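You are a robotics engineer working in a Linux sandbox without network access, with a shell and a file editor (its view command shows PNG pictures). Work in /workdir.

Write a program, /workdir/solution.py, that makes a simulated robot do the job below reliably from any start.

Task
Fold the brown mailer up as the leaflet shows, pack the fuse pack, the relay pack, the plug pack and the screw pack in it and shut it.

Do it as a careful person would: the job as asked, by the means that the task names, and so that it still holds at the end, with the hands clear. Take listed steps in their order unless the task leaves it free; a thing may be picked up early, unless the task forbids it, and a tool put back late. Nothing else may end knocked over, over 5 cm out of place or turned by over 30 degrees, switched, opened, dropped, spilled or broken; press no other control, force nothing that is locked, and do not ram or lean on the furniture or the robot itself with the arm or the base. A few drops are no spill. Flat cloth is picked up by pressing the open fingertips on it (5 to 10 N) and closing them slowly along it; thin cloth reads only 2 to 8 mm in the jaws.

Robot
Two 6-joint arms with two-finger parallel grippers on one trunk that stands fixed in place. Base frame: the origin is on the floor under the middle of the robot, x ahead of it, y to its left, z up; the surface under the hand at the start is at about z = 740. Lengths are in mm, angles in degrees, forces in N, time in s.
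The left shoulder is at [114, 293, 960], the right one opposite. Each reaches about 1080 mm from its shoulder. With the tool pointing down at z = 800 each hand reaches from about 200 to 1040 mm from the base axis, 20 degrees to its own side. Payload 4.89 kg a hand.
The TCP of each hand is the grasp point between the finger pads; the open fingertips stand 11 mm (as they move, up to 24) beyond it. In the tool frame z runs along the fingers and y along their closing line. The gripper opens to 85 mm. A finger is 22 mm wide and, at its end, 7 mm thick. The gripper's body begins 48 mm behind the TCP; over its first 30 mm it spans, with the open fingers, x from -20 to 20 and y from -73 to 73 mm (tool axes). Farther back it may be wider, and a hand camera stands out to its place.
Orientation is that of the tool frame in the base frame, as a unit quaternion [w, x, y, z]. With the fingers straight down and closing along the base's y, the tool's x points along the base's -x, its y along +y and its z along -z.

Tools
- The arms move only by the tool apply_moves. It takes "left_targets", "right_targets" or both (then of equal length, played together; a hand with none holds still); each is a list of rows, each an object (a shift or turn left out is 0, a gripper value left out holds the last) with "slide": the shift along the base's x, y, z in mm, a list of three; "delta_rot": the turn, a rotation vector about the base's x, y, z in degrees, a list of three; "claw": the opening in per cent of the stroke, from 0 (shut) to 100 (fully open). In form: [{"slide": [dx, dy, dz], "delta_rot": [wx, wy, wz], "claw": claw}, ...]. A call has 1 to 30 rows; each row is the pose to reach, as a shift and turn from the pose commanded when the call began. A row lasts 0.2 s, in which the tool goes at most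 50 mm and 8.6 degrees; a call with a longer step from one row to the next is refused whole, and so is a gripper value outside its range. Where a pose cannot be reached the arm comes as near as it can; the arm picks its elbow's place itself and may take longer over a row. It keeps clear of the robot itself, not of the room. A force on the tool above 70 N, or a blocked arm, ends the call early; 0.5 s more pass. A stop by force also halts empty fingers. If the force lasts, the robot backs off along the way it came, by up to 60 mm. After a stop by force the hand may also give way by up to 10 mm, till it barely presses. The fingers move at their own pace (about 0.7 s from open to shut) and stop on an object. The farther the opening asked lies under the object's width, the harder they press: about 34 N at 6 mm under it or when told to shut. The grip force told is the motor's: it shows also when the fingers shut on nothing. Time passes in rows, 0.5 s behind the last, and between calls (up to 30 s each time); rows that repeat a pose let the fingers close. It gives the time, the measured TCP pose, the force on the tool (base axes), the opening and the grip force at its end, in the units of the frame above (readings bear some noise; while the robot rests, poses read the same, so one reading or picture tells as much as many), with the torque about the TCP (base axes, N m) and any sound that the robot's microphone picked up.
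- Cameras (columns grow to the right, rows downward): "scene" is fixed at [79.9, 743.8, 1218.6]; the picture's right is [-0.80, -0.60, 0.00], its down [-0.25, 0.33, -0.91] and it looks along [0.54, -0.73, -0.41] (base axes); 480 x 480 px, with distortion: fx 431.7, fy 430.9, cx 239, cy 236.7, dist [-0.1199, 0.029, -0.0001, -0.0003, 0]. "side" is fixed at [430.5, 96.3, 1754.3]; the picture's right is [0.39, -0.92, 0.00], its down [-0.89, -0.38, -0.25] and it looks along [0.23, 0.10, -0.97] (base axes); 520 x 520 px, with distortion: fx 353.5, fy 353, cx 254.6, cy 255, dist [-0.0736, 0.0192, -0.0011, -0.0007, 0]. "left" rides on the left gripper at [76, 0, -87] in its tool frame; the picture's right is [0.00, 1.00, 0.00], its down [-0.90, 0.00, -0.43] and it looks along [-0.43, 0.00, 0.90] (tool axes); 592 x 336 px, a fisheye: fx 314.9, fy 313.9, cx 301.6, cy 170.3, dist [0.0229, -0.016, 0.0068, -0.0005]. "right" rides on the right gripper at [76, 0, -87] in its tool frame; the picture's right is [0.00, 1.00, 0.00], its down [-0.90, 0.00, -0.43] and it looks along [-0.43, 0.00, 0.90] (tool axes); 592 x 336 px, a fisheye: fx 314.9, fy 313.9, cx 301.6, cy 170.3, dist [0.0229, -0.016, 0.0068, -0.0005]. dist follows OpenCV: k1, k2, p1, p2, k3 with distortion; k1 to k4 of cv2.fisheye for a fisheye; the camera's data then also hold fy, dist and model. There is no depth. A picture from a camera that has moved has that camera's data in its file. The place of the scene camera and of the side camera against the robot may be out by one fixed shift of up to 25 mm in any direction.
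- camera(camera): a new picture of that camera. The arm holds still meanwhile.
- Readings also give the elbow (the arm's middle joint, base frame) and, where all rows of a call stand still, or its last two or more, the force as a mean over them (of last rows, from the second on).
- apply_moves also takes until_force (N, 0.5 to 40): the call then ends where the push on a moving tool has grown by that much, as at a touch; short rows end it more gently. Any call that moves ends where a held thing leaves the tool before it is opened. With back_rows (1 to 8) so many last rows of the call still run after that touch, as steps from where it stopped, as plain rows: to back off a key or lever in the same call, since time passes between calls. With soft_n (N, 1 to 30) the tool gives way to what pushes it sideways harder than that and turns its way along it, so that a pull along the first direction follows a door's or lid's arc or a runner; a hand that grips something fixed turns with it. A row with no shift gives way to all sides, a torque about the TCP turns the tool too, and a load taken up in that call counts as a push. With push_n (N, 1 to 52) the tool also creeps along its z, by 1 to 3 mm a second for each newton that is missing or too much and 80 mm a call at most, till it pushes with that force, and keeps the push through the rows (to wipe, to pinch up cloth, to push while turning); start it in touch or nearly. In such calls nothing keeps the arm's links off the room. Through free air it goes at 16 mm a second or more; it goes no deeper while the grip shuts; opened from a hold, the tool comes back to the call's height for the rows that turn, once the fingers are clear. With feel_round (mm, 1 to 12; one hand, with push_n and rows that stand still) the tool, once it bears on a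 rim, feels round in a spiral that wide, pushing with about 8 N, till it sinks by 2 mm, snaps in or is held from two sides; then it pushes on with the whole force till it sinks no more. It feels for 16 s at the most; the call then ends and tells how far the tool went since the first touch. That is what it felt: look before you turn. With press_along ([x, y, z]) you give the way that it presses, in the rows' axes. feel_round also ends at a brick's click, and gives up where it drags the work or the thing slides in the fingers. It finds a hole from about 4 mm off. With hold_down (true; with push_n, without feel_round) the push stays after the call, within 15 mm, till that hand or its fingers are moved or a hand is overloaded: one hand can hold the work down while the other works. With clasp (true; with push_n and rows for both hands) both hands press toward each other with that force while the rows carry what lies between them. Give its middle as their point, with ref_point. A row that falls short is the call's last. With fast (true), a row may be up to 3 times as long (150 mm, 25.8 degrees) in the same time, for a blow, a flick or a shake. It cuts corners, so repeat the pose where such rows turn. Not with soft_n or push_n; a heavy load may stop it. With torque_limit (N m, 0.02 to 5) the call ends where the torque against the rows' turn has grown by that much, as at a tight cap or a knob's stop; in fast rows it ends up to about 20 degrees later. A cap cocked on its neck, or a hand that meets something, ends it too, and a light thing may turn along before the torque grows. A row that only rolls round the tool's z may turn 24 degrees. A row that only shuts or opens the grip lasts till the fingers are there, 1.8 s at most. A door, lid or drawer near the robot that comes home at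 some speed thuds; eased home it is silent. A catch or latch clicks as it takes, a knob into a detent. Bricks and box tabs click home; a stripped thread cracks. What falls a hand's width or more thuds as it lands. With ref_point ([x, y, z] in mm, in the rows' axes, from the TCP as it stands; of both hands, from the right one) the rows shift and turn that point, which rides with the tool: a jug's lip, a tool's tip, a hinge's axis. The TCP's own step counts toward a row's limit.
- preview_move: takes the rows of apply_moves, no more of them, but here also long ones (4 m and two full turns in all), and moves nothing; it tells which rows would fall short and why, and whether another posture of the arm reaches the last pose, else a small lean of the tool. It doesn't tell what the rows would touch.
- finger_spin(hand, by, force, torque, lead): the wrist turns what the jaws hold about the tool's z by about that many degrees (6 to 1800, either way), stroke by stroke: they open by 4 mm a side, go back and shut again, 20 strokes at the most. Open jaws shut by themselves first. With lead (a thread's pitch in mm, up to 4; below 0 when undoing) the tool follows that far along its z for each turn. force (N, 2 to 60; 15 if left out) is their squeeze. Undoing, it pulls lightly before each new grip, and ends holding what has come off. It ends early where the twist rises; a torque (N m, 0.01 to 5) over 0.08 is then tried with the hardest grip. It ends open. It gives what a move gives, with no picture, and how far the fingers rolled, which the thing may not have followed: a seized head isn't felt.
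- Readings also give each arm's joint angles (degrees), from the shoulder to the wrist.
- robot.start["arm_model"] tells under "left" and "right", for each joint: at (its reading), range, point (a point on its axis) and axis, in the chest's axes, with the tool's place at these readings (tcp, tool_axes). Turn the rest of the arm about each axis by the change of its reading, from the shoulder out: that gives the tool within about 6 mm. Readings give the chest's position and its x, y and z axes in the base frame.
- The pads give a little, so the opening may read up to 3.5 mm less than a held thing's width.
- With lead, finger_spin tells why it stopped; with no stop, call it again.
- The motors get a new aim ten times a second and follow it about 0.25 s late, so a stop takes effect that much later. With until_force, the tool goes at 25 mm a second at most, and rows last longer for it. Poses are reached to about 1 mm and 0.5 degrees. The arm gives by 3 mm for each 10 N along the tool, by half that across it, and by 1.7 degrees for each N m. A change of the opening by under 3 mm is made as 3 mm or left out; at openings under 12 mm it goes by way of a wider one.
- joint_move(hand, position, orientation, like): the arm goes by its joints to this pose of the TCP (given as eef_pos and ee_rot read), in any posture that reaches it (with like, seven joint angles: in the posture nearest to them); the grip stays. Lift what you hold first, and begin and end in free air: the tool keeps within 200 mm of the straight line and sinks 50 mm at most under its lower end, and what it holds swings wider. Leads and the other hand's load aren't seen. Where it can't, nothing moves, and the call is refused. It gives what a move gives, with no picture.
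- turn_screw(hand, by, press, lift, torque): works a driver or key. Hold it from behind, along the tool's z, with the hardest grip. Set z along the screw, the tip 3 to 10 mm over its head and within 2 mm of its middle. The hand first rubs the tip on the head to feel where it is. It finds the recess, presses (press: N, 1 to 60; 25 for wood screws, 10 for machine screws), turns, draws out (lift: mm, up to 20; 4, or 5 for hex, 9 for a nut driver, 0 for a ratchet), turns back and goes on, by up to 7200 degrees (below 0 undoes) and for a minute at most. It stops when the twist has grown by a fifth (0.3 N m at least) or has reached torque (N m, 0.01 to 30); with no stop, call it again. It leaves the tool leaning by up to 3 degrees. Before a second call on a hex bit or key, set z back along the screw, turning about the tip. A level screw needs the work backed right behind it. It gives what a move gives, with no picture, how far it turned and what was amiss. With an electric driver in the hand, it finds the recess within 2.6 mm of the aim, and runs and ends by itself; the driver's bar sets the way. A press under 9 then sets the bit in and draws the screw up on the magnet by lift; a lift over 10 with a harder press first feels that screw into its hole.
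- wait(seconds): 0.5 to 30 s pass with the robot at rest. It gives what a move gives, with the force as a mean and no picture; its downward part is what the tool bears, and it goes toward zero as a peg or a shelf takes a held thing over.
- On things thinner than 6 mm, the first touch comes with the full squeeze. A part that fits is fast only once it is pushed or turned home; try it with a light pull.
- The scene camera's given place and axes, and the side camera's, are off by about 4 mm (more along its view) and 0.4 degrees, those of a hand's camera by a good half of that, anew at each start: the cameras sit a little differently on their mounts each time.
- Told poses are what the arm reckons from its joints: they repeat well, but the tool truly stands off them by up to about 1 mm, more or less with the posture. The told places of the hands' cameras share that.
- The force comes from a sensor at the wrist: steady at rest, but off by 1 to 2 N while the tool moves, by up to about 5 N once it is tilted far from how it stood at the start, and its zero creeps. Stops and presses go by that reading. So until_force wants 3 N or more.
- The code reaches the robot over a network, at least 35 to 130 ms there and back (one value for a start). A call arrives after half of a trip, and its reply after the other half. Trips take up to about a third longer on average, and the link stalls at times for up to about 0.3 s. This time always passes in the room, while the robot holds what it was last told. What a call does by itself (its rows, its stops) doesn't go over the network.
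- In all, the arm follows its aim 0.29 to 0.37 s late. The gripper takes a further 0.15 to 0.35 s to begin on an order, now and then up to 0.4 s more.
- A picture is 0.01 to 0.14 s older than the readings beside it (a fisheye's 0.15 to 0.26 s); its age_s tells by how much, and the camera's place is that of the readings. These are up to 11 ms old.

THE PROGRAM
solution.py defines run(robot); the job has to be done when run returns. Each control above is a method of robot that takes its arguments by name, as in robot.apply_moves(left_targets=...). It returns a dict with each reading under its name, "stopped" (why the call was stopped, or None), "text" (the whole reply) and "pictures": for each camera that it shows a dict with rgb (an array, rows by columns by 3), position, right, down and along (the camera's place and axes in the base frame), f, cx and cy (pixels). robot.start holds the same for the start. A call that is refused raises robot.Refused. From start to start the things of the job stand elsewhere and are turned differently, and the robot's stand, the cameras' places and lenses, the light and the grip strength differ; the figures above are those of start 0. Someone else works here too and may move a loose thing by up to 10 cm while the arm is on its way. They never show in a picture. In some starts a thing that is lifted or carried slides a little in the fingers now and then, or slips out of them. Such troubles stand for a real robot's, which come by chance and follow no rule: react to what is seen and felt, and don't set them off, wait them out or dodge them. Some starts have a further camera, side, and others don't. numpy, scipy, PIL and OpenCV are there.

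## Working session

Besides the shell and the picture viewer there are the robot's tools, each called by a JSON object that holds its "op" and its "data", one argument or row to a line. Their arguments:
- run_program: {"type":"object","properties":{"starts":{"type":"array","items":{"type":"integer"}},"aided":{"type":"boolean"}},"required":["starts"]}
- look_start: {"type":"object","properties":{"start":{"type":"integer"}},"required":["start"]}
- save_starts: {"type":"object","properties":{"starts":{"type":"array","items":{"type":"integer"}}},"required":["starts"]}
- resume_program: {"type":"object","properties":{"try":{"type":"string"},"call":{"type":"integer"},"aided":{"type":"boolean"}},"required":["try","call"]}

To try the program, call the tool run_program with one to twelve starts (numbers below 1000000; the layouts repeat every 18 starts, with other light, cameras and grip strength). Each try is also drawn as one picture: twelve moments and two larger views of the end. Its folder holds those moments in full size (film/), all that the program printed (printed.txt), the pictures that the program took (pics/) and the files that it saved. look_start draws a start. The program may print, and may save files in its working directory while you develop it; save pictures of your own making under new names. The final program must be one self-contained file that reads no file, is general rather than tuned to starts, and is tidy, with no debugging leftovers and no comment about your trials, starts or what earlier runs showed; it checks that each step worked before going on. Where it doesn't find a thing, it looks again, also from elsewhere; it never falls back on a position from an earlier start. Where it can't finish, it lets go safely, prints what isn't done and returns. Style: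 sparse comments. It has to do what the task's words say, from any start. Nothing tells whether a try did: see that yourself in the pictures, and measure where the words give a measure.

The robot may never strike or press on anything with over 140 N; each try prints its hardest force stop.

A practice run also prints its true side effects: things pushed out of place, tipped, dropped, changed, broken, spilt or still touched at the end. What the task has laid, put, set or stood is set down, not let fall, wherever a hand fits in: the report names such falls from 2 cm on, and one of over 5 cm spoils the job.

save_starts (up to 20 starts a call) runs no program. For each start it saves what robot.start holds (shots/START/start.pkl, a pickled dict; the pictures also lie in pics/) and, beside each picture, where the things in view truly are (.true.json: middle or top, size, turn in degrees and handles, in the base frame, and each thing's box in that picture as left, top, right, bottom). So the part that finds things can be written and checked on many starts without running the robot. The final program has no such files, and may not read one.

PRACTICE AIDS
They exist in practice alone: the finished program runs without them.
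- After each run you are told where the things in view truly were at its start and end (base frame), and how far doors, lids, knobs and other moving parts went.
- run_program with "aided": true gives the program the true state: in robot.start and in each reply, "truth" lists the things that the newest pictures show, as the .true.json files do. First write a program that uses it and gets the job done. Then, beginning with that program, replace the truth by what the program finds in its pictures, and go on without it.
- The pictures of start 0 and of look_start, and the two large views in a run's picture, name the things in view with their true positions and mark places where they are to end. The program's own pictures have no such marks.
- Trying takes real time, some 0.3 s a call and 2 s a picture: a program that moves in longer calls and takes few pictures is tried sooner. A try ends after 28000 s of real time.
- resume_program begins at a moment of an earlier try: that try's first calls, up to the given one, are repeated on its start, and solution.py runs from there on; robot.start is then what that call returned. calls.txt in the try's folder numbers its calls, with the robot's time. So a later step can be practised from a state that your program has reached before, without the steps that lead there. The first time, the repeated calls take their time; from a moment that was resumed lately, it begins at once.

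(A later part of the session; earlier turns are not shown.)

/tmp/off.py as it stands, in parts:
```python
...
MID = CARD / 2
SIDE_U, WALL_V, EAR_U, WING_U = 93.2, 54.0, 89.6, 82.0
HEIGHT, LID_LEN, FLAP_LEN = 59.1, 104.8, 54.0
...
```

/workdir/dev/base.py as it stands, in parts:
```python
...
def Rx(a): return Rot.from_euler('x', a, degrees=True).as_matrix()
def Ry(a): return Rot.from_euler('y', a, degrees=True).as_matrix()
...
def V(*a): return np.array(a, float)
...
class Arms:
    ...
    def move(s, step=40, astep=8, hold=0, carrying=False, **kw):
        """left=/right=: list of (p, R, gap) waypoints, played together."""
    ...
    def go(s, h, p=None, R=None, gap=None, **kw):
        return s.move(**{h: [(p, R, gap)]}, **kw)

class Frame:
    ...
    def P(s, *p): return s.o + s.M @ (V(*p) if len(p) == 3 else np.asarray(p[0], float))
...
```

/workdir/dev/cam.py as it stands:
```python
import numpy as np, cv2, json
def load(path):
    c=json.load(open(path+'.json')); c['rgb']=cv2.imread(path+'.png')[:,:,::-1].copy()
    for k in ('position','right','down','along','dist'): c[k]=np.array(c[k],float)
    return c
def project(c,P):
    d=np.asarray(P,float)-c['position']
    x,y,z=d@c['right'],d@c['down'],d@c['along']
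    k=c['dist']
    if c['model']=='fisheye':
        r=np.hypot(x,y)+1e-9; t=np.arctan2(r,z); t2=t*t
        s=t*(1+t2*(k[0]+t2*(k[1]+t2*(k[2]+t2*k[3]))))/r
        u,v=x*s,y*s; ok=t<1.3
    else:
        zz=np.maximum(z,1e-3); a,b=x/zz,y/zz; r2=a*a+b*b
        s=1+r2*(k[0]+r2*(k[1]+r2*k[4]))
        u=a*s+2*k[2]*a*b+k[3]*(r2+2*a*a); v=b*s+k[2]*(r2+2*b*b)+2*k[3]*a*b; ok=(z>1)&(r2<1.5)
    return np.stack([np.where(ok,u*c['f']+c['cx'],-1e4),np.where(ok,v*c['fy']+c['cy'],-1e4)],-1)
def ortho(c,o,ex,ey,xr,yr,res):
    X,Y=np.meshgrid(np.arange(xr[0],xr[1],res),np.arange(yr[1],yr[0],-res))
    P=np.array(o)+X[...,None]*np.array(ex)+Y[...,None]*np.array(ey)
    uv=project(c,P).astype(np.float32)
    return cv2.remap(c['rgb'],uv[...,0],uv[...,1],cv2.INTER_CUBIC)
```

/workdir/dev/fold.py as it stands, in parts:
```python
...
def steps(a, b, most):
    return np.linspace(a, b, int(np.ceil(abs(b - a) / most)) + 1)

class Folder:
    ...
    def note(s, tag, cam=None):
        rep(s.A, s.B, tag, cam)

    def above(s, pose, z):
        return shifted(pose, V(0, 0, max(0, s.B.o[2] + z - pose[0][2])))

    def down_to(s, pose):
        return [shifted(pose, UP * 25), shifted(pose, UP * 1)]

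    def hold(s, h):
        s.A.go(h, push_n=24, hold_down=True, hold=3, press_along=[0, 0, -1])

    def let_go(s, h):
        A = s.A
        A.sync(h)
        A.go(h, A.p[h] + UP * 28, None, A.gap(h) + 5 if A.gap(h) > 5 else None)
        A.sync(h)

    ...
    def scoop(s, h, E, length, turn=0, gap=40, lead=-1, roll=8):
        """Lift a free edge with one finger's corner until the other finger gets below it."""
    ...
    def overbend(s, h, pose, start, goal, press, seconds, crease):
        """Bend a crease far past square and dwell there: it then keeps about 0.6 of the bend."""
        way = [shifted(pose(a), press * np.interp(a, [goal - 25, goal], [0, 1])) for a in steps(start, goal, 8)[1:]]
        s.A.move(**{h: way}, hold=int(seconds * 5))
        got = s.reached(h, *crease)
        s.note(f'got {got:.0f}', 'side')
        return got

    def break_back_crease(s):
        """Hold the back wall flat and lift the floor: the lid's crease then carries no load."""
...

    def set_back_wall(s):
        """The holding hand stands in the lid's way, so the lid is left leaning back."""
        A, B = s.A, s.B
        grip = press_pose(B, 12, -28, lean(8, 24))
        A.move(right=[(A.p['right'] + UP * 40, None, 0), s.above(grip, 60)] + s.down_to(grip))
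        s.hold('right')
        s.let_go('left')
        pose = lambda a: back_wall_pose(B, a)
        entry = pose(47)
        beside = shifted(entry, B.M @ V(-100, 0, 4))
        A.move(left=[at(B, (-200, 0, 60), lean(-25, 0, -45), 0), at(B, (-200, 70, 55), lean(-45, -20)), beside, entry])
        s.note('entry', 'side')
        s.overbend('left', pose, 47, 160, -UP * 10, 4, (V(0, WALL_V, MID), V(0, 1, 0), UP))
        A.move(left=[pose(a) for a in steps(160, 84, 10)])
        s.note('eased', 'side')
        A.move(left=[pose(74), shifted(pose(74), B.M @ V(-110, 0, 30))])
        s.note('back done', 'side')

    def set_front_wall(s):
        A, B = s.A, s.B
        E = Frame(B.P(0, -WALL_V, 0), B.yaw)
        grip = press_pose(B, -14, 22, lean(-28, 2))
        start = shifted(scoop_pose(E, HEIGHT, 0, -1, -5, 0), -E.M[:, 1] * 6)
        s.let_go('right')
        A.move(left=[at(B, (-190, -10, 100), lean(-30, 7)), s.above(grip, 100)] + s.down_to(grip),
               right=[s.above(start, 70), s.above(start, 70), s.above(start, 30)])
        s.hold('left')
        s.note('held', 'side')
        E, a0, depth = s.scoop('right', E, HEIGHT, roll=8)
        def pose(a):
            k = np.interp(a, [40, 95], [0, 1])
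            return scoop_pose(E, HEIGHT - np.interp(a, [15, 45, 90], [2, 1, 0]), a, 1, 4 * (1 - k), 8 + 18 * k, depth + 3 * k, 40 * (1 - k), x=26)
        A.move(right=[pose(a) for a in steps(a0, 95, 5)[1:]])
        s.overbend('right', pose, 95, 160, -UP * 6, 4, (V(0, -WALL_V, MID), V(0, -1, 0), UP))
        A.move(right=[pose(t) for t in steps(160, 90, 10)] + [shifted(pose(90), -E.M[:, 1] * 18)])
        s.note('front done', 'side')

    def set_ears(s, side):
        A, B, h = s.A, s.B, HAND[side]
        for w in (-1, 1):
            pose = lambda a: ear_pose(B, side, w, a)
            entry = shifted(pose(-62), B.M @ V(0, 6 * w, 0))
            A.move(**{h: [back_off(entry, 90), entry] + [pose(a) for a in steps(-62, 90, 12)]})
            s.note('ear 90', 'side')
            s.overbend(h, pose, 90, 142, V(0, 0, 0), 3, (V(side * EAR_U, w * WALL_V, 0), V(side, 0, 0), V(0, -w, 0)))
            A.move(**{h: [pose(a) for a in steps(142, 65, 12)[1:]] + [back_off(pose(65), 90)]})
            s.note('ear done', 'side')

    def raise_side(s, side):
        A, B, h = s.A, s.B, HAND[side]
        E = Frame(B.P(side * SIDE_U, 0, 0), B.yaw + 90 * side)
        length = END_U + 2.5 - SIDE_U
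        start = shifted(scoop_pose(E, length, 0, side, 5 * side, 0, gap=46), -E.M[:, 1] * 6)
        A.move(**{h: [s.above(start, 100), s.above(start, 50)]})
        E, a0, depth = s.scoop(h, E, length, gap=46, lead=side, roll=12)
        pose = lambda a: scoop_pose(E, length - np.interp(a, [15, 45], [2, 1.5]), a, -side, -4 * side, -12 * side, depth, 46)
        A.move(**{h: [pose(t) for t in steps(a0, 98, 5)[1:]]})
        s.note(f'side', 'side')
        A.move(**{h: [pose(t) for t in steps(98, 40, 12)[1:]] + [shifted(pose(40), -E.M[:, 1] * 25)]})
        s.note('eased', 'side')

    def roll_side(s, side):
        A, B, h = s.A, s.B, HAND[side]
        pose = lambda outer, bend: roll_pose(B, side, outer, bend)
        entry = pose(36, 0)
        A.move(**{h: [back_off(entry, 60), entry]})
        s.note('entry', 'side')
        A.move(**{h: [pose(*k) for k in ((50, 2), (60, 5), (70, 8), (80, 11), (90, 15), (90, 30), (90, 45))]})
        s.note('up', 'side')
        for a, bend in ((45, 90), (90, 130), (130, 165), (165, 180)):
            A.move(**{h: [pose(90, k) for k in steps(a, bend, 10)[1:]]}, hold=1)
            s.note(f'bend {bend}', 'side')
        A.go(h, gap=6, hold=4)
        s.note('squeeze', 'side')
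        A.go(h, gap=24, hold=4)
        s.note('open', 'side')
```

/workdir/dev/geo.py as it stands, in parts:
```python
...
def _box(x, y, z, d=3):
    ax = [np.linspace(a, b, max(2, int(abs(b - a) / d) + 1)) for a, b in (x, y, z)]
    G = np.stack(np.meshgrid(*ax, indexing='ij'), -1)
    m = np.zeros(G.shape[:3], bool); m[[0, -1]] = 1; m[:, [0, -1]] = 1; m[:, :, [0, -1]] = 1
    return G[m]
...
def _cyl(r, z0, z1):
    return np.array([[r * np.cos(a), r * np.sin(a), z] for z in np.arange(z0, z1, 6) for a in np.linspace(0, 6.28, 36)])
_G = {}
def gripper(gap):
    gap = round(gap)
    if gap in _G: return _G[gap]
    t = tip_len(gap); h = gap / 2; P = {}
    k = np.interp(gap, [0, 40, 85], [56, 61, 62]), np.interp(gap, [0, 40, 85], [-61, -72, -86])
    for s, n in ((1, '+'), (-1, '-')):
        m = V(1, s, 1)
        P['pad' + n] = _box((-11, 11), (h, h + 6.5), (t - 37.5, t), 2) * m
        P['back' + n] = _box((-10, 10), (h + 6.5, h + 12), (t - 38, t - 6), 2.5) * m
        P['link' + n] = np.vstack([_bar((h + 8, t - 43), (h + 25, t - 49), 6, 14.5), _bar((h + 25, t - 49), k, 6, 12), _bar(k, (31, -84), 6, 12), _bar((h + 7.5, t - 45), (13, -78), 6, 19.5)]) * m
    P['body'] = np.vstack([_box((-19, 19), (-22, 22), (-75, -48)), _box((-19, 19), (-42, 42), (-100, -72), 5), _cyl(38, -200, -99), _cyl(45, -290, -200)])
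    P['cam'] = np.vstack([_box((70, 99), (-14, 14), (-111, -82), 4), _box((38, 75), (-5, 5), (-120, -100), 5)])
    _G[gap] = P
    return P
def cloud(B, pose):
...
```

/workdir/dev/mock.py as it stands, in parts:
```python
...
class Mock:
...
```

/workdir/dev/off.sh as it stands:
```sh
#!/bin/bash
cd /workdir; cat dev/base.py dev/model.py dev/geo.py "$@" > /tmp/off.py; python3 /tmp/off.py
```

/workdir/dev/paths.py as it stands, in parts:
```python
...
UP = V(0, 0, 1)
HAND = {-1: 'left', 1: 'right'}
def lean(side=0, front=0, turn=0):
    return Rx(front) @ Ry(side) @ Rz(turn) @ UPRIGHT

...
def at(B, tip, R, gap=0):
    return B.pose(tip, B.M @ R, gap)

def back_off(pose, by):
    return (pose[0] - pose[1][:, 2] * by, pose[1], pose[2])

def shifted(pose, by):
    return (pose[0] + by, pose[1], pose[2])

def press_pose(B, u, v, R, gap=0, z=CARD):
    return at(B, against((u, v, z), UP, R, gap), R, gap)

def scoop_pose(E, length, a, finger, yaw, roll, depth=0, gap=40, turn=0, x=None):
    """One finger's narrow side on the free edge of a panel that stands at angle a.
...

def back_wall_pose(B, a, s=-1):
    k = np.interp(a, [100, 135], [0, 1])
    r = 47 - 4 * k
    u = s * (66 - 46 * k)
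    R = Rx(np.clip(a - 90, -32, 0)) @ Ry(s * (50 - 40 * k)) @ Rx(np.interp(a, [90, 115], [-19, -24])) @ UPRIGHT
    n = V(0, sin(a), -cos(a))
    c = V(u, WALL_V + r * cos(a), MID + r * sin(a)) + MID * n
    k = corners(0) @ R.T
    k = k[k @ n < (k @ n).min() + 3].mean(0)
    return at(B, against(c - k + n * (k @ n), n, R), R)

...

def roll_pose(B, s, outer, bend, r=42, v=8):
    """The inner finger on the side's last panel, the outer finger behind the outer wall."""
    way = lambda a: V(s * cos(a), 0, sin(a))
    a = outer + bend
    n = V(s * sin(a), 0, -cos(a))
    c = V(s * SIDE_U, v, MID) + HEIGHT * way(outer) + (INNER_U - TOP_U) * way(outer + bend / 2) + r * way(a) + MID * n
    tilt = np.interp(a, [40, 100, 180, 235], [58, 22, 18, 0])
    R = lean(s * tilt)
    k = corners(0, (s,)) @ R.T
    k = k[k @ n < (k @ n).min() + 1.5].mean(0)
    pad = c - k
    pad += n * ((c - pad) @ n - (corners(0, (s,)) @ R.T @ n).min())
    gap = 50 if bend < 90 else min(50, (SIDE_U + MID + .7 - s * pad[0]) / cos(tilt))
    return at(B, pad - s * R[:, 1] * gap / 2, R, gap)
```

View /workdir/dev/a.png

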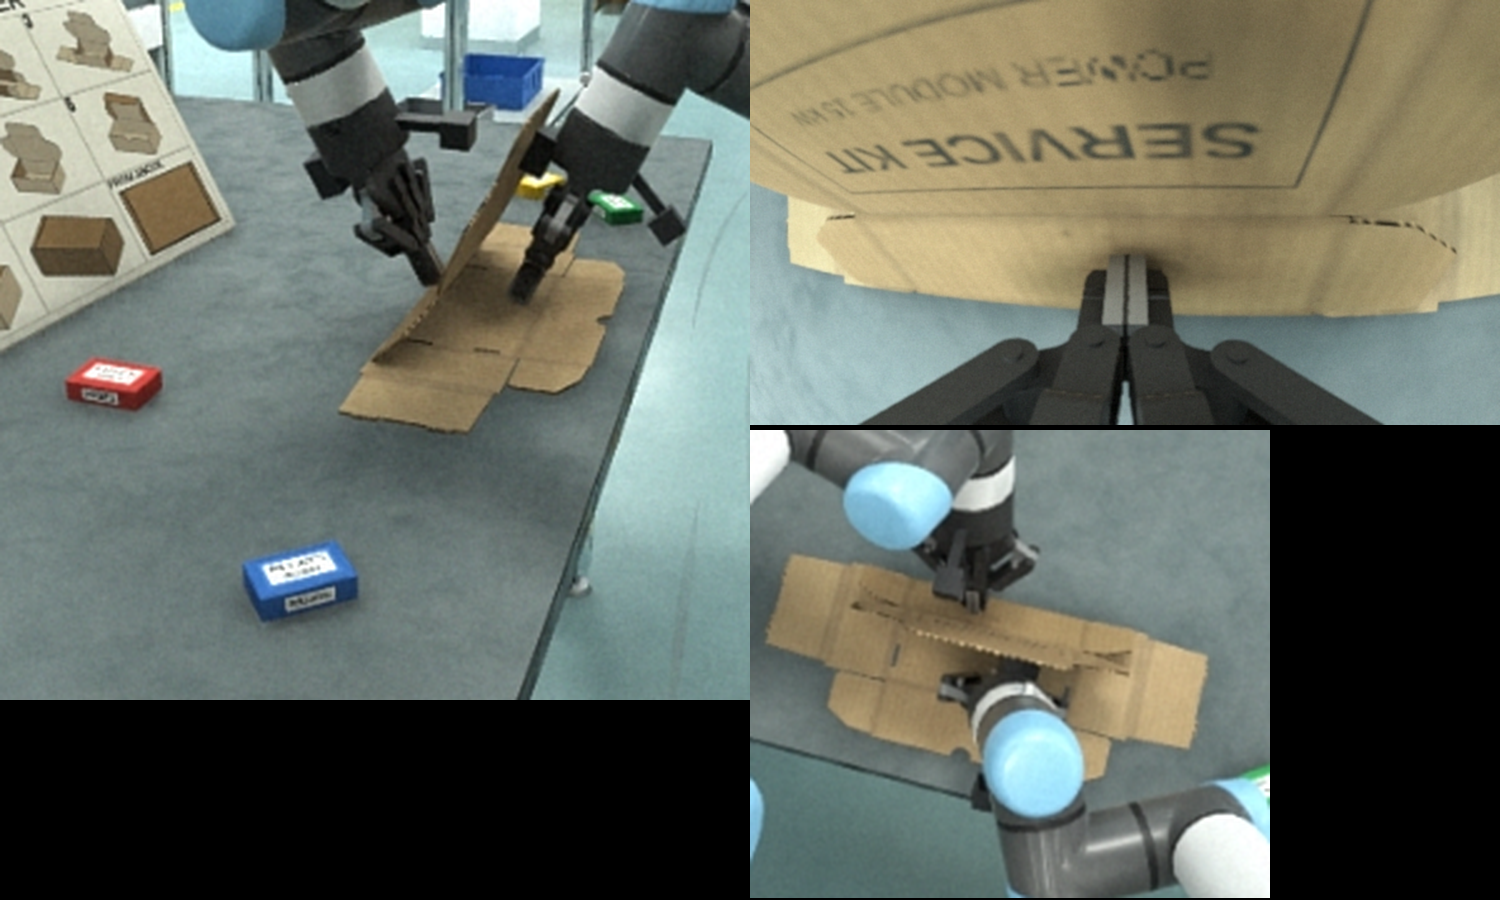

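```bash
cd /workdir; cat > dev/o4.py <<'E'
import sys; sys.path.insert(0,'/workdir/dev')
from cam import load, project
B = Frame([627, 10, 740], -89)
poses = [at(B, (11.5, -28.9, 6.4), lean(8, 24)), at(B, (-21.6, 35.4, 28.7), B.M.T @ back_wall_pose(B, 142)[1])]
out = []
for name, crop in (('057_scene', (170, 150, 370, 300)), ('056_side', (240, 210, 360, 360))):
    c = load('/workdir/runs/026_start3/pics/' + name); k = 1000 // (crop[3] - crop[1])
    im = cv2.resize(c['rgb'][crop[1]:crop[3], crop[0]:crop[2], ::-1], None, fx=k, fy=k, interpolation=cv2.INTER_CUBIC)
    im = (255 * (im / 255.) ** .55).astype(np.uint8)
    for p, R, g in poses:
        for box, col in ((((-60, -36), (-14, 14), (-112, -86)), (0, 0, 255)), (((70, 99), (-14, 14), (-111, -82)), (0, 255, 0)), (((-11, 11), (-6.5, 6.5), (-13, 24.4)), (255, 0, 0))):
            C = np.array([(x, y, z) for x in box[0] for y in box[1] for z in box[2]]) @ R.T + p
            uv = ((project(c, C) - crop[:2] + .5) * k).astype(int)
            for i in range(8):
                for j in (1, 2, 4):
                    if not i & j: cv2.line(im, tuple(map(int, uv[i])), tuple(map(int, uv[i | j])), col, 1)
    out.append(im)
cv2.imwrite('/workdir/dev/a.png', np.hstack(out))
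E
dev/off.sh dev/paths.py dev/o4.py
```

```text
(no output)
```

View /workdir/dev/a.png

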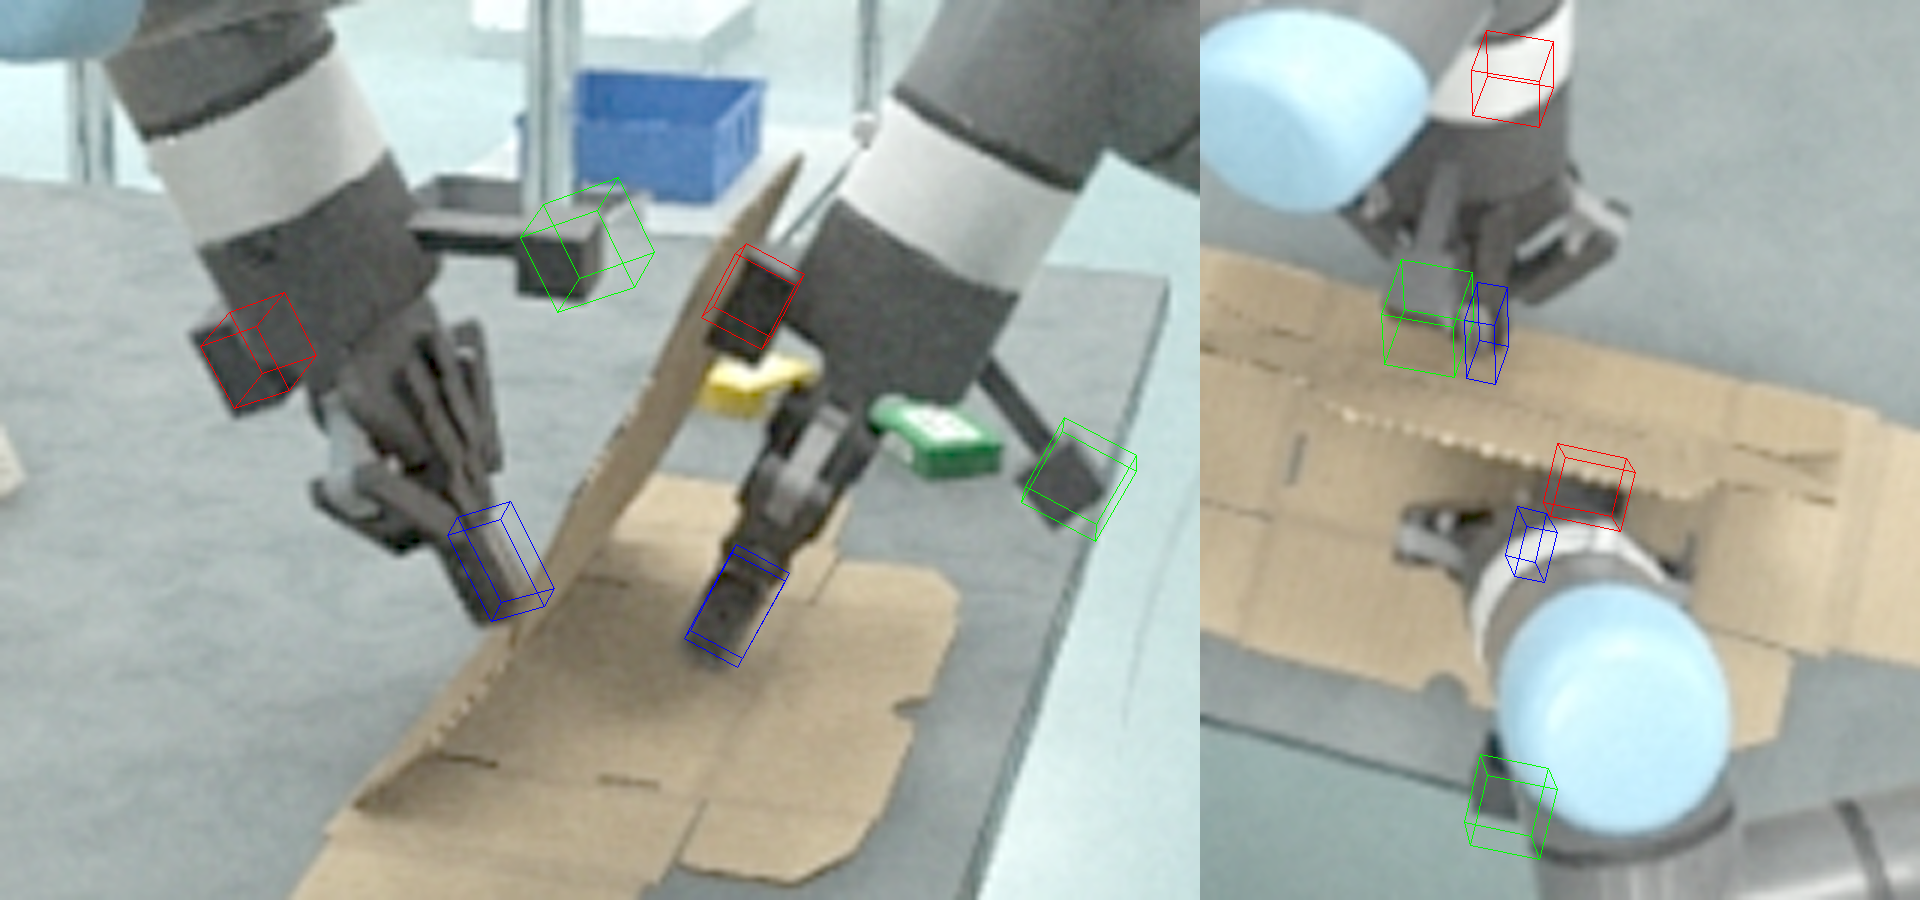

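```bash
cd /workdir; python3 - <<'E'
s=open('dev/geo.py').read()
s=s.replace("    _G[gap] = P\n","    P['plug'] = _box((-60, -36), (-14, 14), (-110, -80), 4)\n    _G[gap] = P\n").replace("_cyl(38, -200, -99)","_cyl(40, -200, -99)")
open('dev/geo.py','w').write(s)
s=open('dev/paths.py').read()
s=s.replace("def back_wall_pose(B, a, s=-1):","def back_wall_pose(B, a, s=1):").replace("r = 47 - 4 * k","r = 47").replace("u = s * (66 - 46 * k)","u = s * (66 - 36 * k)").replace("Ry(s * (50 - 40 * k)) @ Rx(np.interp(a, [90, 115], [-19, -24]))","Ry(s * (50 - 45 * k)) @ Rx(np.interp(a, [90, 115, 150], [-19, -24, -5]))")
s=s.replace("r=42, v=8)","r=42, v=-12)")
open('dev/paths.py','w').write(s)
s=open('dev/fold.py').read()
a=s.index("    def set_back_wall("); b=s.index("    def set_ears(")
s=s[:a]+'''    def set_back_wall(s):
        A, B = s.A, s.B
        s.hold('left')
        pose = lambda a: back_wall_pose(B, a)
        entry = pose(46)
        beside = shifted(entry, B.M @ V(100, 0, 4))
        A.move(right=[at(B, (40, -135, 70), lean(15), 0), at(B, (195, -20, 70), lean(30)), at(B, (195, 70, 55), lean(45, -20)), beside, entry])
        s.note('entry', 'side')
        s.overbend('right', pose, 46, 160, -UP * 11, 10, (V(0, WALL_V, MID), V(0, 1, 0), UP))
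        A.move(right=[pose(a) for a in steps(160, 84, 10)])
        s.note('eased', 'side')
        A.move(right=[pose(78), shifted(pose(78), B.M @ V(110, 0, 30))])
        s.note('back done', 'side')

    def set_front_wall(s):
        A, B = s.A, s.B
        E = Frame(B.P(0, -WALL_V, 0), B.yaw)
        grip = press_pose(B, 16, 24, lean(28, 6))
        before = shifted(grip, B.M @ V(0, -35, 10))
        start = shifted(scoop_pose(E, HEIGHT, 0, 1, 5, 0), -E.M[:, 1] * 6)
        A.move(right=[at(B, (185, -20, 70), lean(35, 6)), s.above(before, 75), before, shifted(grip, UP * 6), shifted(grip, UP)])
        s.hold('right')
        s.let_go('left')
        A.move(left=[at(B, (-150, -100, 50), lean(-10, 0, -45), 40), s.above(start, 50), s.above(start, 30)])
        s.note('held', 'side')
        E, a0, depth = s.scoop('left', E, HEIGHT, lead=1, roll=8)
        def pose(a):
            k = np.interp(a, [40, 95], [0, 1])
            return scoop_pose(E, HEIGHT - np.interp(a, [15, 45, 90], [2, 1, 0]), a, -1, -4 * (1 - k), -8 - 18 * k, depth + 3 * k, 40 * (1 - k), x=-26 - 6 * k)
        A.move(left=[pose(a) for a in steps(a0, 95, 5)[1:]])
        s.overbend('left', pose, 95, 160, -UP * 6, 10, (V(0, -WALL_V, MID), V(0, -1, 0), UP))
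        A.move(left=[pose(t) for t in steps(160, 90, 10)] + [shifted(pose(90), -E.M[:, 1] * 18), at(B, (-60, -125, 90), lean(-30))])
        s.note('front done', 'side')

    def hand_over(s, side, v=-12):
        """One hand takes over holding the floor, at its own end, from the other."""
        A, B, h, other = s.A, s.B, HAND[side], HAND[-side]
        grip = press_pose(B, 60 * side, v, lean(0, 4, 90 * side))
        A.move(**{h: [at(B, (150 * side, -25, 95), lean(12 * side, 4, 45 * side), 0), s.above(grip, 110)] + s.down_to(grip)})
        s.hold(h)
        s.let_go(other)
        s.note('held', 'side')

'''+s[b:]
s=s.replace("A.move(**{h: [pose(t) for t in steps(a0, 98, 5)[1:]]})","A.move(**{h: [pose(t) for t in steps(a0, 80, 5)[1:]]}, hold=15)").replace("steps(98, 40, 12)[1:]] + [shifted(pose(40)","steps(80, 36, 12)[1:]] + [shifted(pose(36)").replace("entry = pose(36, 0)","entry = pose(32, 0)")
s=s.replace("s.overbend(h, pose, 90, 142, V(0, 0, 0), 3,","s.overbend(h, pose, 90, 146, V(0, 0, 0), 5,").replace("steps(142, 65, 12)","steps(146, 70, 12)").replace("back_off(pose(65), 90)","back_off(pose(70), 90)")
open('dev/fold.py','w').write(s)
E
cat > dev/seq.py <<'E'
def sequence(J, frame):
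    A = J.A
    J.set_back_wall(); frame()
    J.set_front_wall(); frame()
    J.set_ears(-1); frame()
    J.hand_over(-1); frame(); B = J.B
    A.move(right=[at(B, (16, -10, 90), lean(28, 6)), at(B, (170, -60, 100), lean(45))]); J.note('out')
    J.set_ears(1); frame()
    J.raise_side(1); frame()
    J.roll_side(1)
E
cat > dev/o3.py <<'E'
up = dict(back=95, bearL=-27, bearR=-27); up2 = dict(up, back=85, front=95, fearL=-40, fearR=-40); up3 = dict(up2, fearL=85, bearL=85, front=91); up4 = dict(up3, fearR=85, bearR=85, back=91)
STATE = {('set_back_wall', 'entry'): (dict(back=52), 'r.(pad|back):floor', 'inner'), ('set_back_wall', 'back done'): (up, ), ('set_front_wall', 'held'): (up, '(pad|back):floor', 'inner'),
 ('set_front_wall', 'front done'): (up2, 'pad|back:'), ('hand_over', 'held'): (up3, ':floor'), ('sequence', 'out'): (up3, ':floor'), ('set_ears', 'ear 90'): (dict(back=91, front=91), ':floor', 'ear'),
 ('raise_side', 'side'): (up4, 'outer|top|inner'), ('roll_side', 'up'): (up4, 'outer|top|inner'),('roll_side', 'bend 90'): (up4, 'outer|top|inner'),('roll_side', 'bend 165'): (up4, 'outer|top|inner'),}
for o in ([640, 0, 740],):
    r = Mock(); J = Folder(r); A = J.A; J.B = B = Frame(o, -90)
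    J.break_back_crease(); sequence(J, lambda: 0)
E
time dev/off.sh dev/paths.py dev/fold.py dev/seq.py dev/mock.py dev/o3.py | sed 's/q6.*q7/q7/'
```

```text
5s break_back_crease held: el 27/88<104 q5 63..101/104..139 q7 -78..-9/2..36 aa 202 gg 149 low 122  
7s scoop table 1.7: el 32/104<104 q5 73..73/140..140 q7 -78..-78/36..36 aa 211 gg 161 low 122  
13s scoop edge 8 0.0: el 32/102<104 q5 73..73/139..140 q7 -78..-78/35..35 aa 198 gg 148 low 122  
15s scoop scooped: el 32/102<110 q5 73..73/139..151 q7 -78..-78/21..35 aa 196 gg 146 low 122  
26s break_back_crease up: el 32/66<109 q5 73..73/112..147 q7 -78..-78/14..21 aa 107 gg 45 low 122  
27s break_back_crease eased: el 32/70<92 q5 73..73/114..125 q7 -78..-78/14..18 aa 114 gg 47 low 122  
30s break_back_crease free: el 31/92<92 q5 70..120/125..125 q7 -89..-78/18..18 aa 157 gg 105 low 150  
34s break_back_crease rocked: el 87/92<109 q5 125..144/125..148 q7 -88..-88/18..21 aa 232 gg 146 low 152  
35s break_back_crease down: el 107/111<111 q5 144..144/148..148 q7 -88..-88/21..21 aa 235 gg 155 low 152  
40s set_back_wall entry: el 107/31<116 q5 144..144/47..148 q7 -88..-88/-24..21 aa 235 gg 155 low 52  r.pad:bearR=4 r.link:table=5 r.pad:back=5 r.back:bearR=6 r.link:wingR=7 r.back:back=7 r.back:lid=8
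57s overbend got 174: el 107/33<107 q5 144..144/49..125 q7 -88..-88/-20..19 aa 214 gg 134 low 56  
60s set_back_wall eased: el 107/69<107 q5 144..144/91..124 q7 -88..-88/-19..19 aa 214 gg 134 low 118  
61s set_back_wall back done: el 107/62<107 q5 144..144/74..82 q7 -88..-88/-27..-19 aa 405 gg 999 low 107  l.pad:innerL=0 r.back:bearR=3 r.pad:bearR=4 l.back:innerL=6
70s set_front_wall held: el 104/77<118 q5 137..144/89..158 q7 -88..36/-23..16 aa 79 gg 27 low 146  r.body:lid=0 r.body:flap=0 r.body:wingR=0 r.plug:lid=0 r.plug:wingR=1 r.plug:flap=1 l.pad:front=8
72s scoop table 1.7: el 104/99<104 q5 140..140/155..155 q7 36..36/15..15 aa 79 gg 28 low 146  
78s scoop edge 8 0.0: el 102/99<104 q5 139..140/155..155 q7 35..35/15..15 aa 77 gg 15 low 146  
80s scoop scooped: el 102/99<107 q5 139..146/155..155 q7 23..35/15..15 aa 76 gg 13 low 146  
98s overbend got 167: el 101/99<108 q5 140..147/155..155 q7 15..23/15..15 aa 99 gg 11 low 146  
101s set_front_wall front done: el 101/99<121 q5 145..148/155..155 q7 13..18/15..15 aa 145 gg 12 low 146  r.plug:lid=0 r.plug:wingR=0
106s set_ears ear 90: el 112/99<144 q5 152..209/155..155 q7 -4..51/15..15 aa 255 gg 111 low 90  r.body:lid=0 r.body:wingR=0 r.plug:lid=0 r.plug:wingR=0 l.pad:outerL=4 l.back:outerL=4 r.body:flap=6
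114s overbend got 146: el 111/99<112 q5 153..155/155..155 q7 1..4/15..15 aa 249 gg 82 low 114  
116s set_ears ear done: el 111/99<115 q5 136..154/155..155 q7 -11..3/15..15 aa 253 gg 86 low 114  
121s set_ears ear 90: el 52/99<105 q5 79..151/155..155 q7 -45..0/15..15 aa 270 gg 106 low 114  r.body:lid=0 r.body:wingR=0 r.plug:lid=0 r.plug:wingR=0 l.link:wingL=2 l.pad:outerL=3 l.back:outerL=4 r.body:flap=6
129s overbend got 146: el 105/99<106 q5 152..157/155..155 q7 1..3/15..15 aa 247 gg 76 low 113  
132s set_ears ear done: el 104/99<106 q5 133..157/155..155 q7 -10..3/15..15 aa 252 gg 81 low 113  
138s hand_over held: el 94/99<108 q5 130..140/152..155 q7 -69..-14/15..15 aa 90 gg 7 low 146  r.plug:lid=0 r.plug:wingR=0 l.link:front=0 r.plug:flap=0
140s sequence out: el 96/101<119 q5 140..140/134..151 q7 -69..-69/-11..16 aa 87 gg 6 low 167  l.link:front=0
145s set_ears ear 90: el 96/112<144 q5 140..140/147..209 q7 -69..-69/-4..51 aa 220 gg 117 low 90  l.link:front=0 r.pad:outerR=4 r.back:outerR=4 l.link:lid=7
153s overbend got 146: el 96/111<112 q5 140..140/153..155 q7 -69..-69/1..4 aa 198 gg 87 low 114  
156s set_ears ear done: el 96/111<115 q5 140..140/136..154 q7 -69..-69/-11..3 aa 202 gg 92 low 114  
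161s set_ears ear 90: el 96/52<105 q5 140..140/79..151 q7 -69..-69/-45..0 aa 223 gg 119 low 114  l.link:front=0 r.link:wingR=2 r.pad:outerR=3 r.back:outerR=4 l.link:lid=7
169s overbend got 146: el 96/105<106 q5 140..140/152..157 q7 -69..-69/1..3 aa 200 gg 88 low 113  
172s set_ears ear done: el 96/104<106 q5 140..140/133..157 q7 -69..-69/-10..3 aa 205 gg 92 low 113  
177s scoop table 1.7: el 96/96<105 q5 140..140/117..140 q7 -69..-69/-90..-18 aa 212 gg 999 low 162  
183s scoop edge 8 0.0: el 96/104<105 q5 140..140/140..140 q7 -69..-69/-90..-89 aa 198 gg 999 low 163  
185s scoop scooped: el 96/104<114 q5 140..140/140..159 q7 -69..-69/-89..-79 aa 191 gg 999 low 163  
192s raise_side side: el 96/102<113 q5 140..140/140..157 q7 -69..-69/-79..-69 aa 94 gg 73 low 167  l.link:front=0 l.pad:floor=1 l.back:floor=7 l.link:lid=7
194s raise_side eased: el 96/105<112 q5 140..140/142..150 q7 -69..-69/-79..-71 aa 116 gg 96 low 167  
197s roll_side entry: el 96/105<112 q5 140..140/118..146 q7 -69..-69/-75..-25 aa 207 gg 999 low 87  
200s roll_side up: el 96/102<112 q5 140..140/135..138 q7 -69..-69/-16..11 aa 137 gg 57 low 137  l.link:front=0 l.pad:floor=1 l.back:floor=7 l.link:lid=7
201s roll_side bend 90: el 96/101<102 q5 140..140/136..138 q7 -69..-69/11..14 aa 108 gg 32 low 167  l.link:front=0 r.pad:fearR=0 l.pad:floor=1 r.plug:wingR=3 r.plug:lid=6 l.back:floor=7 l.link:lid=7
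203s roll_side bend 130: el 96/96<100 q5 140..140/134..138 q7 -69..-69/15..18 aa 67 gg 21 low 167  
205s roll_side bend 165: el 96/95<96 q5 140..140/132..133 q7 -69..-69/19..19 aa 54 gg 14 low 167  l.link:front=0 r.pad:fearR=0 l.pad:floor=1 r.plug:lid=2 r.plug:flap=2 r.plug:wingR=2 r.pad:bearR=5 r.back:fearR=6 l.back:floor=7 r.link:fearR=7 l.link:lid=7
206s roll_side bend 180: el 96/96<96 q5 140..140/134..134 q7 -69..-69/18..19 aa 62 gg 24 low 167  
208s roll_side squeeze: el 96/96<96 q5 140..140/134..134 q7 -69..-69/18..18 aa 65 gg 28 low 167  
210s roll_side open: el 96/96<96 q5 140..140/134..134 q7 -69..-69/18..18 aa 65 gg 25 low 167  
real	0m10.900s
user	0m11.071s
sys	0m0.032s
```

```bash
cd /workdir; python3 - <<'E'
s=open('dev/fold.py').read()
s=s.replace('''    def hold(s, h):
        s.A.go(h, push_n=24,''','''    def hold(s, h, force=24):
        s.A.go(h, push_n=force,''')
s=s.replace('''        s.hold('left')
        pose = lambda a: back_wall_pose(B, a)''','''        s.hold('left', 40)
        pose = lambda a: back_wall_pose(B, a)''')
a=s.index("    def set_front_wall("); b=s.index("    def set_ears(")
s=s[:a]+'''    def set_front_wall(s):
        A, B = s.A, s.B
        E = Frame(B.P(-44, -WALL_V, 0), B.yaw)
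        start = shifted(scoop_pose(E, HEIGHT, 0, -1, -5, 0), -E.M[:, 1] * 6)
        A.move(right=[at(B, (180, -40, 70), lean(30), 40), s.above(start, 70), s.above(start, 30)])
        s.note('held', 'side')
        E, a0, depth = s.scoop('right', E, HEIGHT, roll=8)
        def pose(a):
            k = np.interp(a, [40, 95], [0, 1])
            return scoop_pose(E, HEIGHT - np.interp(a, [15, 45, 90], [2, 1, 0]), a, 1, 4 * (1 - k), 8 + 4 * k, depth + 3 * k, 40 * (1 - k), x=26 - 10 * k)
        A.move(right=[pose(a) for a in steps(a0, 95, 5)[1:]])
        s.note('up', 'side')
        s.overbend('right', pose, 95, 160, -UP * 6, 10, (V(0, -WALL_V, MID), V(0, -1, 0), UP))
        A.move(right=[pose(t) for t in steps(160, 90, 10)] + [shifted(pose(90), -E.M[:, 1] * 18), at(B, (40, -125, 90), lean(30))])
        s.note('front done', 'side')

    def hold_floor(s, side):
        A, B, h = s.A, s.B, HAND[side]
        grip = press_pose(B, 45 * side, -8, lean(0, 0, 45 * side))
        A.move(**{h: [at(B, (150 * side, -25, 95), lean(12 * side, 4, 45 * side), 0), shifted(s.above(grip, 105), -B.M[:, 1] * 10), s.above(grip, 60)] + s.down_to(grip)})
        s.hold(h)
        s.note('held', 'side')

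'''+s[b:]
open('dev/fold.py','w').write(s)
s=open('dev/paths.py').read()
s=s.replace("r=42, v=-12)","r=42, v=-16)")
open('dev/paths.py','w').write(s)
E
cat > dev/seq.py <<'E'
def sequence(J, frame):
    A = J.A
    J.set_back_wall(); frame()
    J.set_front_wall(); frame()
    J.set_ears(1); frame()
    J.hold_floor(1); frame(); B = J.B
    J.let_go('left')
    A.move(left=[at(B, (-180, -70, 80), lean(-40), 0)]); J.note('out')
    J.set_ears(-1); frame()
    J.raise_side(-1); frame()
    J.roll_side(-1)
E
sed -i "s/'hand_over'/'hold_floor'/; s/fearL=85, bearL=85, front=91); up4 = dict(up3, fearR=85, bearR=85/fearR=85, bearR=85, front=91); up4 = dict(up3, fearL=85, bearL=85/; s/back=85, front=95/front=95/" dev/o3.py
dev/off.sh dev/paths.py dev/fold.py dev/seq.py dev/mock.py dev/o3.py | sed 's/q5.*q7/q7/' | tail -n +14 | grep -v "got\|scoop"
```

```text
64s set_front_wall held: el 107/77<115 q7 -88..-88/-22..39 aa 141 gg 99 low 152  r.pad:front=8
79s set_front_wall up: el 107/95<107 q7 -88..-88/26..26 aa 169 gg 90 low 152  
95s set_front_wall front done: el 107/89<120 q7 -88..-88/15..27 aa 174 gg 81 low 152  r.plug:lid=0 r.plug:flap=0 r.body:flap=5
100s set_ears ear 90: el 107/112<144 q7 -88..-88/-4..51 aa 357 gg 999 low 90  l.pad:innerL=0 r.pad:outerR=4 r.back:outerR=4 l.back:innerL=6
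110s set_ears ear done: el 107/111<115 q7 -88..-88/-11..3 aa 389 gg 999 low 114  
116s set_ears ear 90: el 107/52<107 q7 -88..-88/-45..0 aa 404 gg 999 low 114  l.pad:innerL=0 r.link:wingR=2 r.pad:outerR=3 r.back:outerR=4 l.back:innerL=6
126s set_ears ear done: el 107/104<107 q7 -88..-88/-10..3 aa 388 gg 999 low 113  
131s hold_floor held: el 107/90<108 q7 -88..-88/-36..-14 aa 208 gg 151 low 152  l.pad:innerL=0 r.plug:flap=0 r.link:lid=0 r.plug:lid=0 r.link:wingR=2 r.body:flap=2 r.body:lid=4 r.link:flap=5 l.back:innerL=6 r.link:front=6
135s sequence out: el 107/91<121 q7 -88..-10/-23..-23 aa 208 gg 151 low 167  r.plug:lid=0 r.link:lid=1 r.link:wingR=2 r.body:flap=2 r.link:front=6 r.body:lid=6
140s set_ears ear 90: el 112/91<144 q7 -4..51/-23..-23 aa 206 gg 105 low 90  l.pad:outerL=4 l.back:outerL=4 r.plug:lid=6 r.link:front=6 r.link:lid=7 r.link:wingR=7
151s set_ears ear done: el 111/91<115 q7 -11..3/-23..-23 aa 188 gg 83 low 114  
156s set_ears ear 90: el 52/91<105 q7 -45..0/-23..-23 aa 207 gg 110 low 114  l.link:wingL=2 l.pad:outerL=3 l.back:outerL=4 r.plug:lid=6 r.link:front=6 r.link:lid=7 r.link:wingR=7
166s set_ears ear done: el 104/91<106 q7 -10..3/-23..-23 aa 188 gg 84 low 113  
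187s raise_side side: el 102/91<113 q7 -79..-69/-23..-23 aa 82 gg 60 low 167  r.pad:floor=1 r.plug:lid=6 r.link:front=6 r.link:lid=7 r.back:floor=7 r.link:wingR=7
188s raise_side eased: el 105/91<112 q7 -79..-71/-23..-23 aa 104 gg 83 low 167  
192s roll_side entry: el 106/91<112 q7 -75..-25/-23..-23 aa 193 gg 999 low 87  
194s roll_side up: el 103/91<113 q7 -16..11/-23..-23 aa 121 gg 56 low 137  r.pad:floor=1 r.plug:lid=6 r.link:front=6 r.link:lid=7 r.back:floor=7 r.link:wingR=7
196s roll_side bend 90: el 102/91<103 q7 11..14/-23..-23 aa 92 gg 34 low 167  l.pad:fearL=0 r.pad:floor=1 r.plug:lid=6 r.link:front=6 l.plug:wingL=6 r.link:lid=7 r.back:floor=7 r.link:wingR=7
198s roll_side bend 130: el 97/91<101 q7 15..18/-23..-23 aa 51 gg 24 low 167  
200s roll_side bend 165: el 95/91<96 q7 19..19/-23..-23 aa 38 gg 16 low 167  l.pad:fearL=0 r.pad:floor=1 l.plug:lid=6 l.plug:flap=6 l.plug:wingL=6 r.plug:lid=6 r.link:front=6 l.back:fearL=7 l.link:fearL=7 r.link:lid=7 r.back:floor=7 r.link:wingR=7
201s roll_side bend 180: el 96/91<97 q7 18..19/-23..-23 aa 47 gg 26 low 167  
203s roll_side squeeze: el 97/91<97 q7 18..18/-23..-23 aa 49 gg 28 low 167  
204s roll_side open: el 97/91<97 q7 18..18/-23..-23 aa 49 gg 27 low 167  
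```

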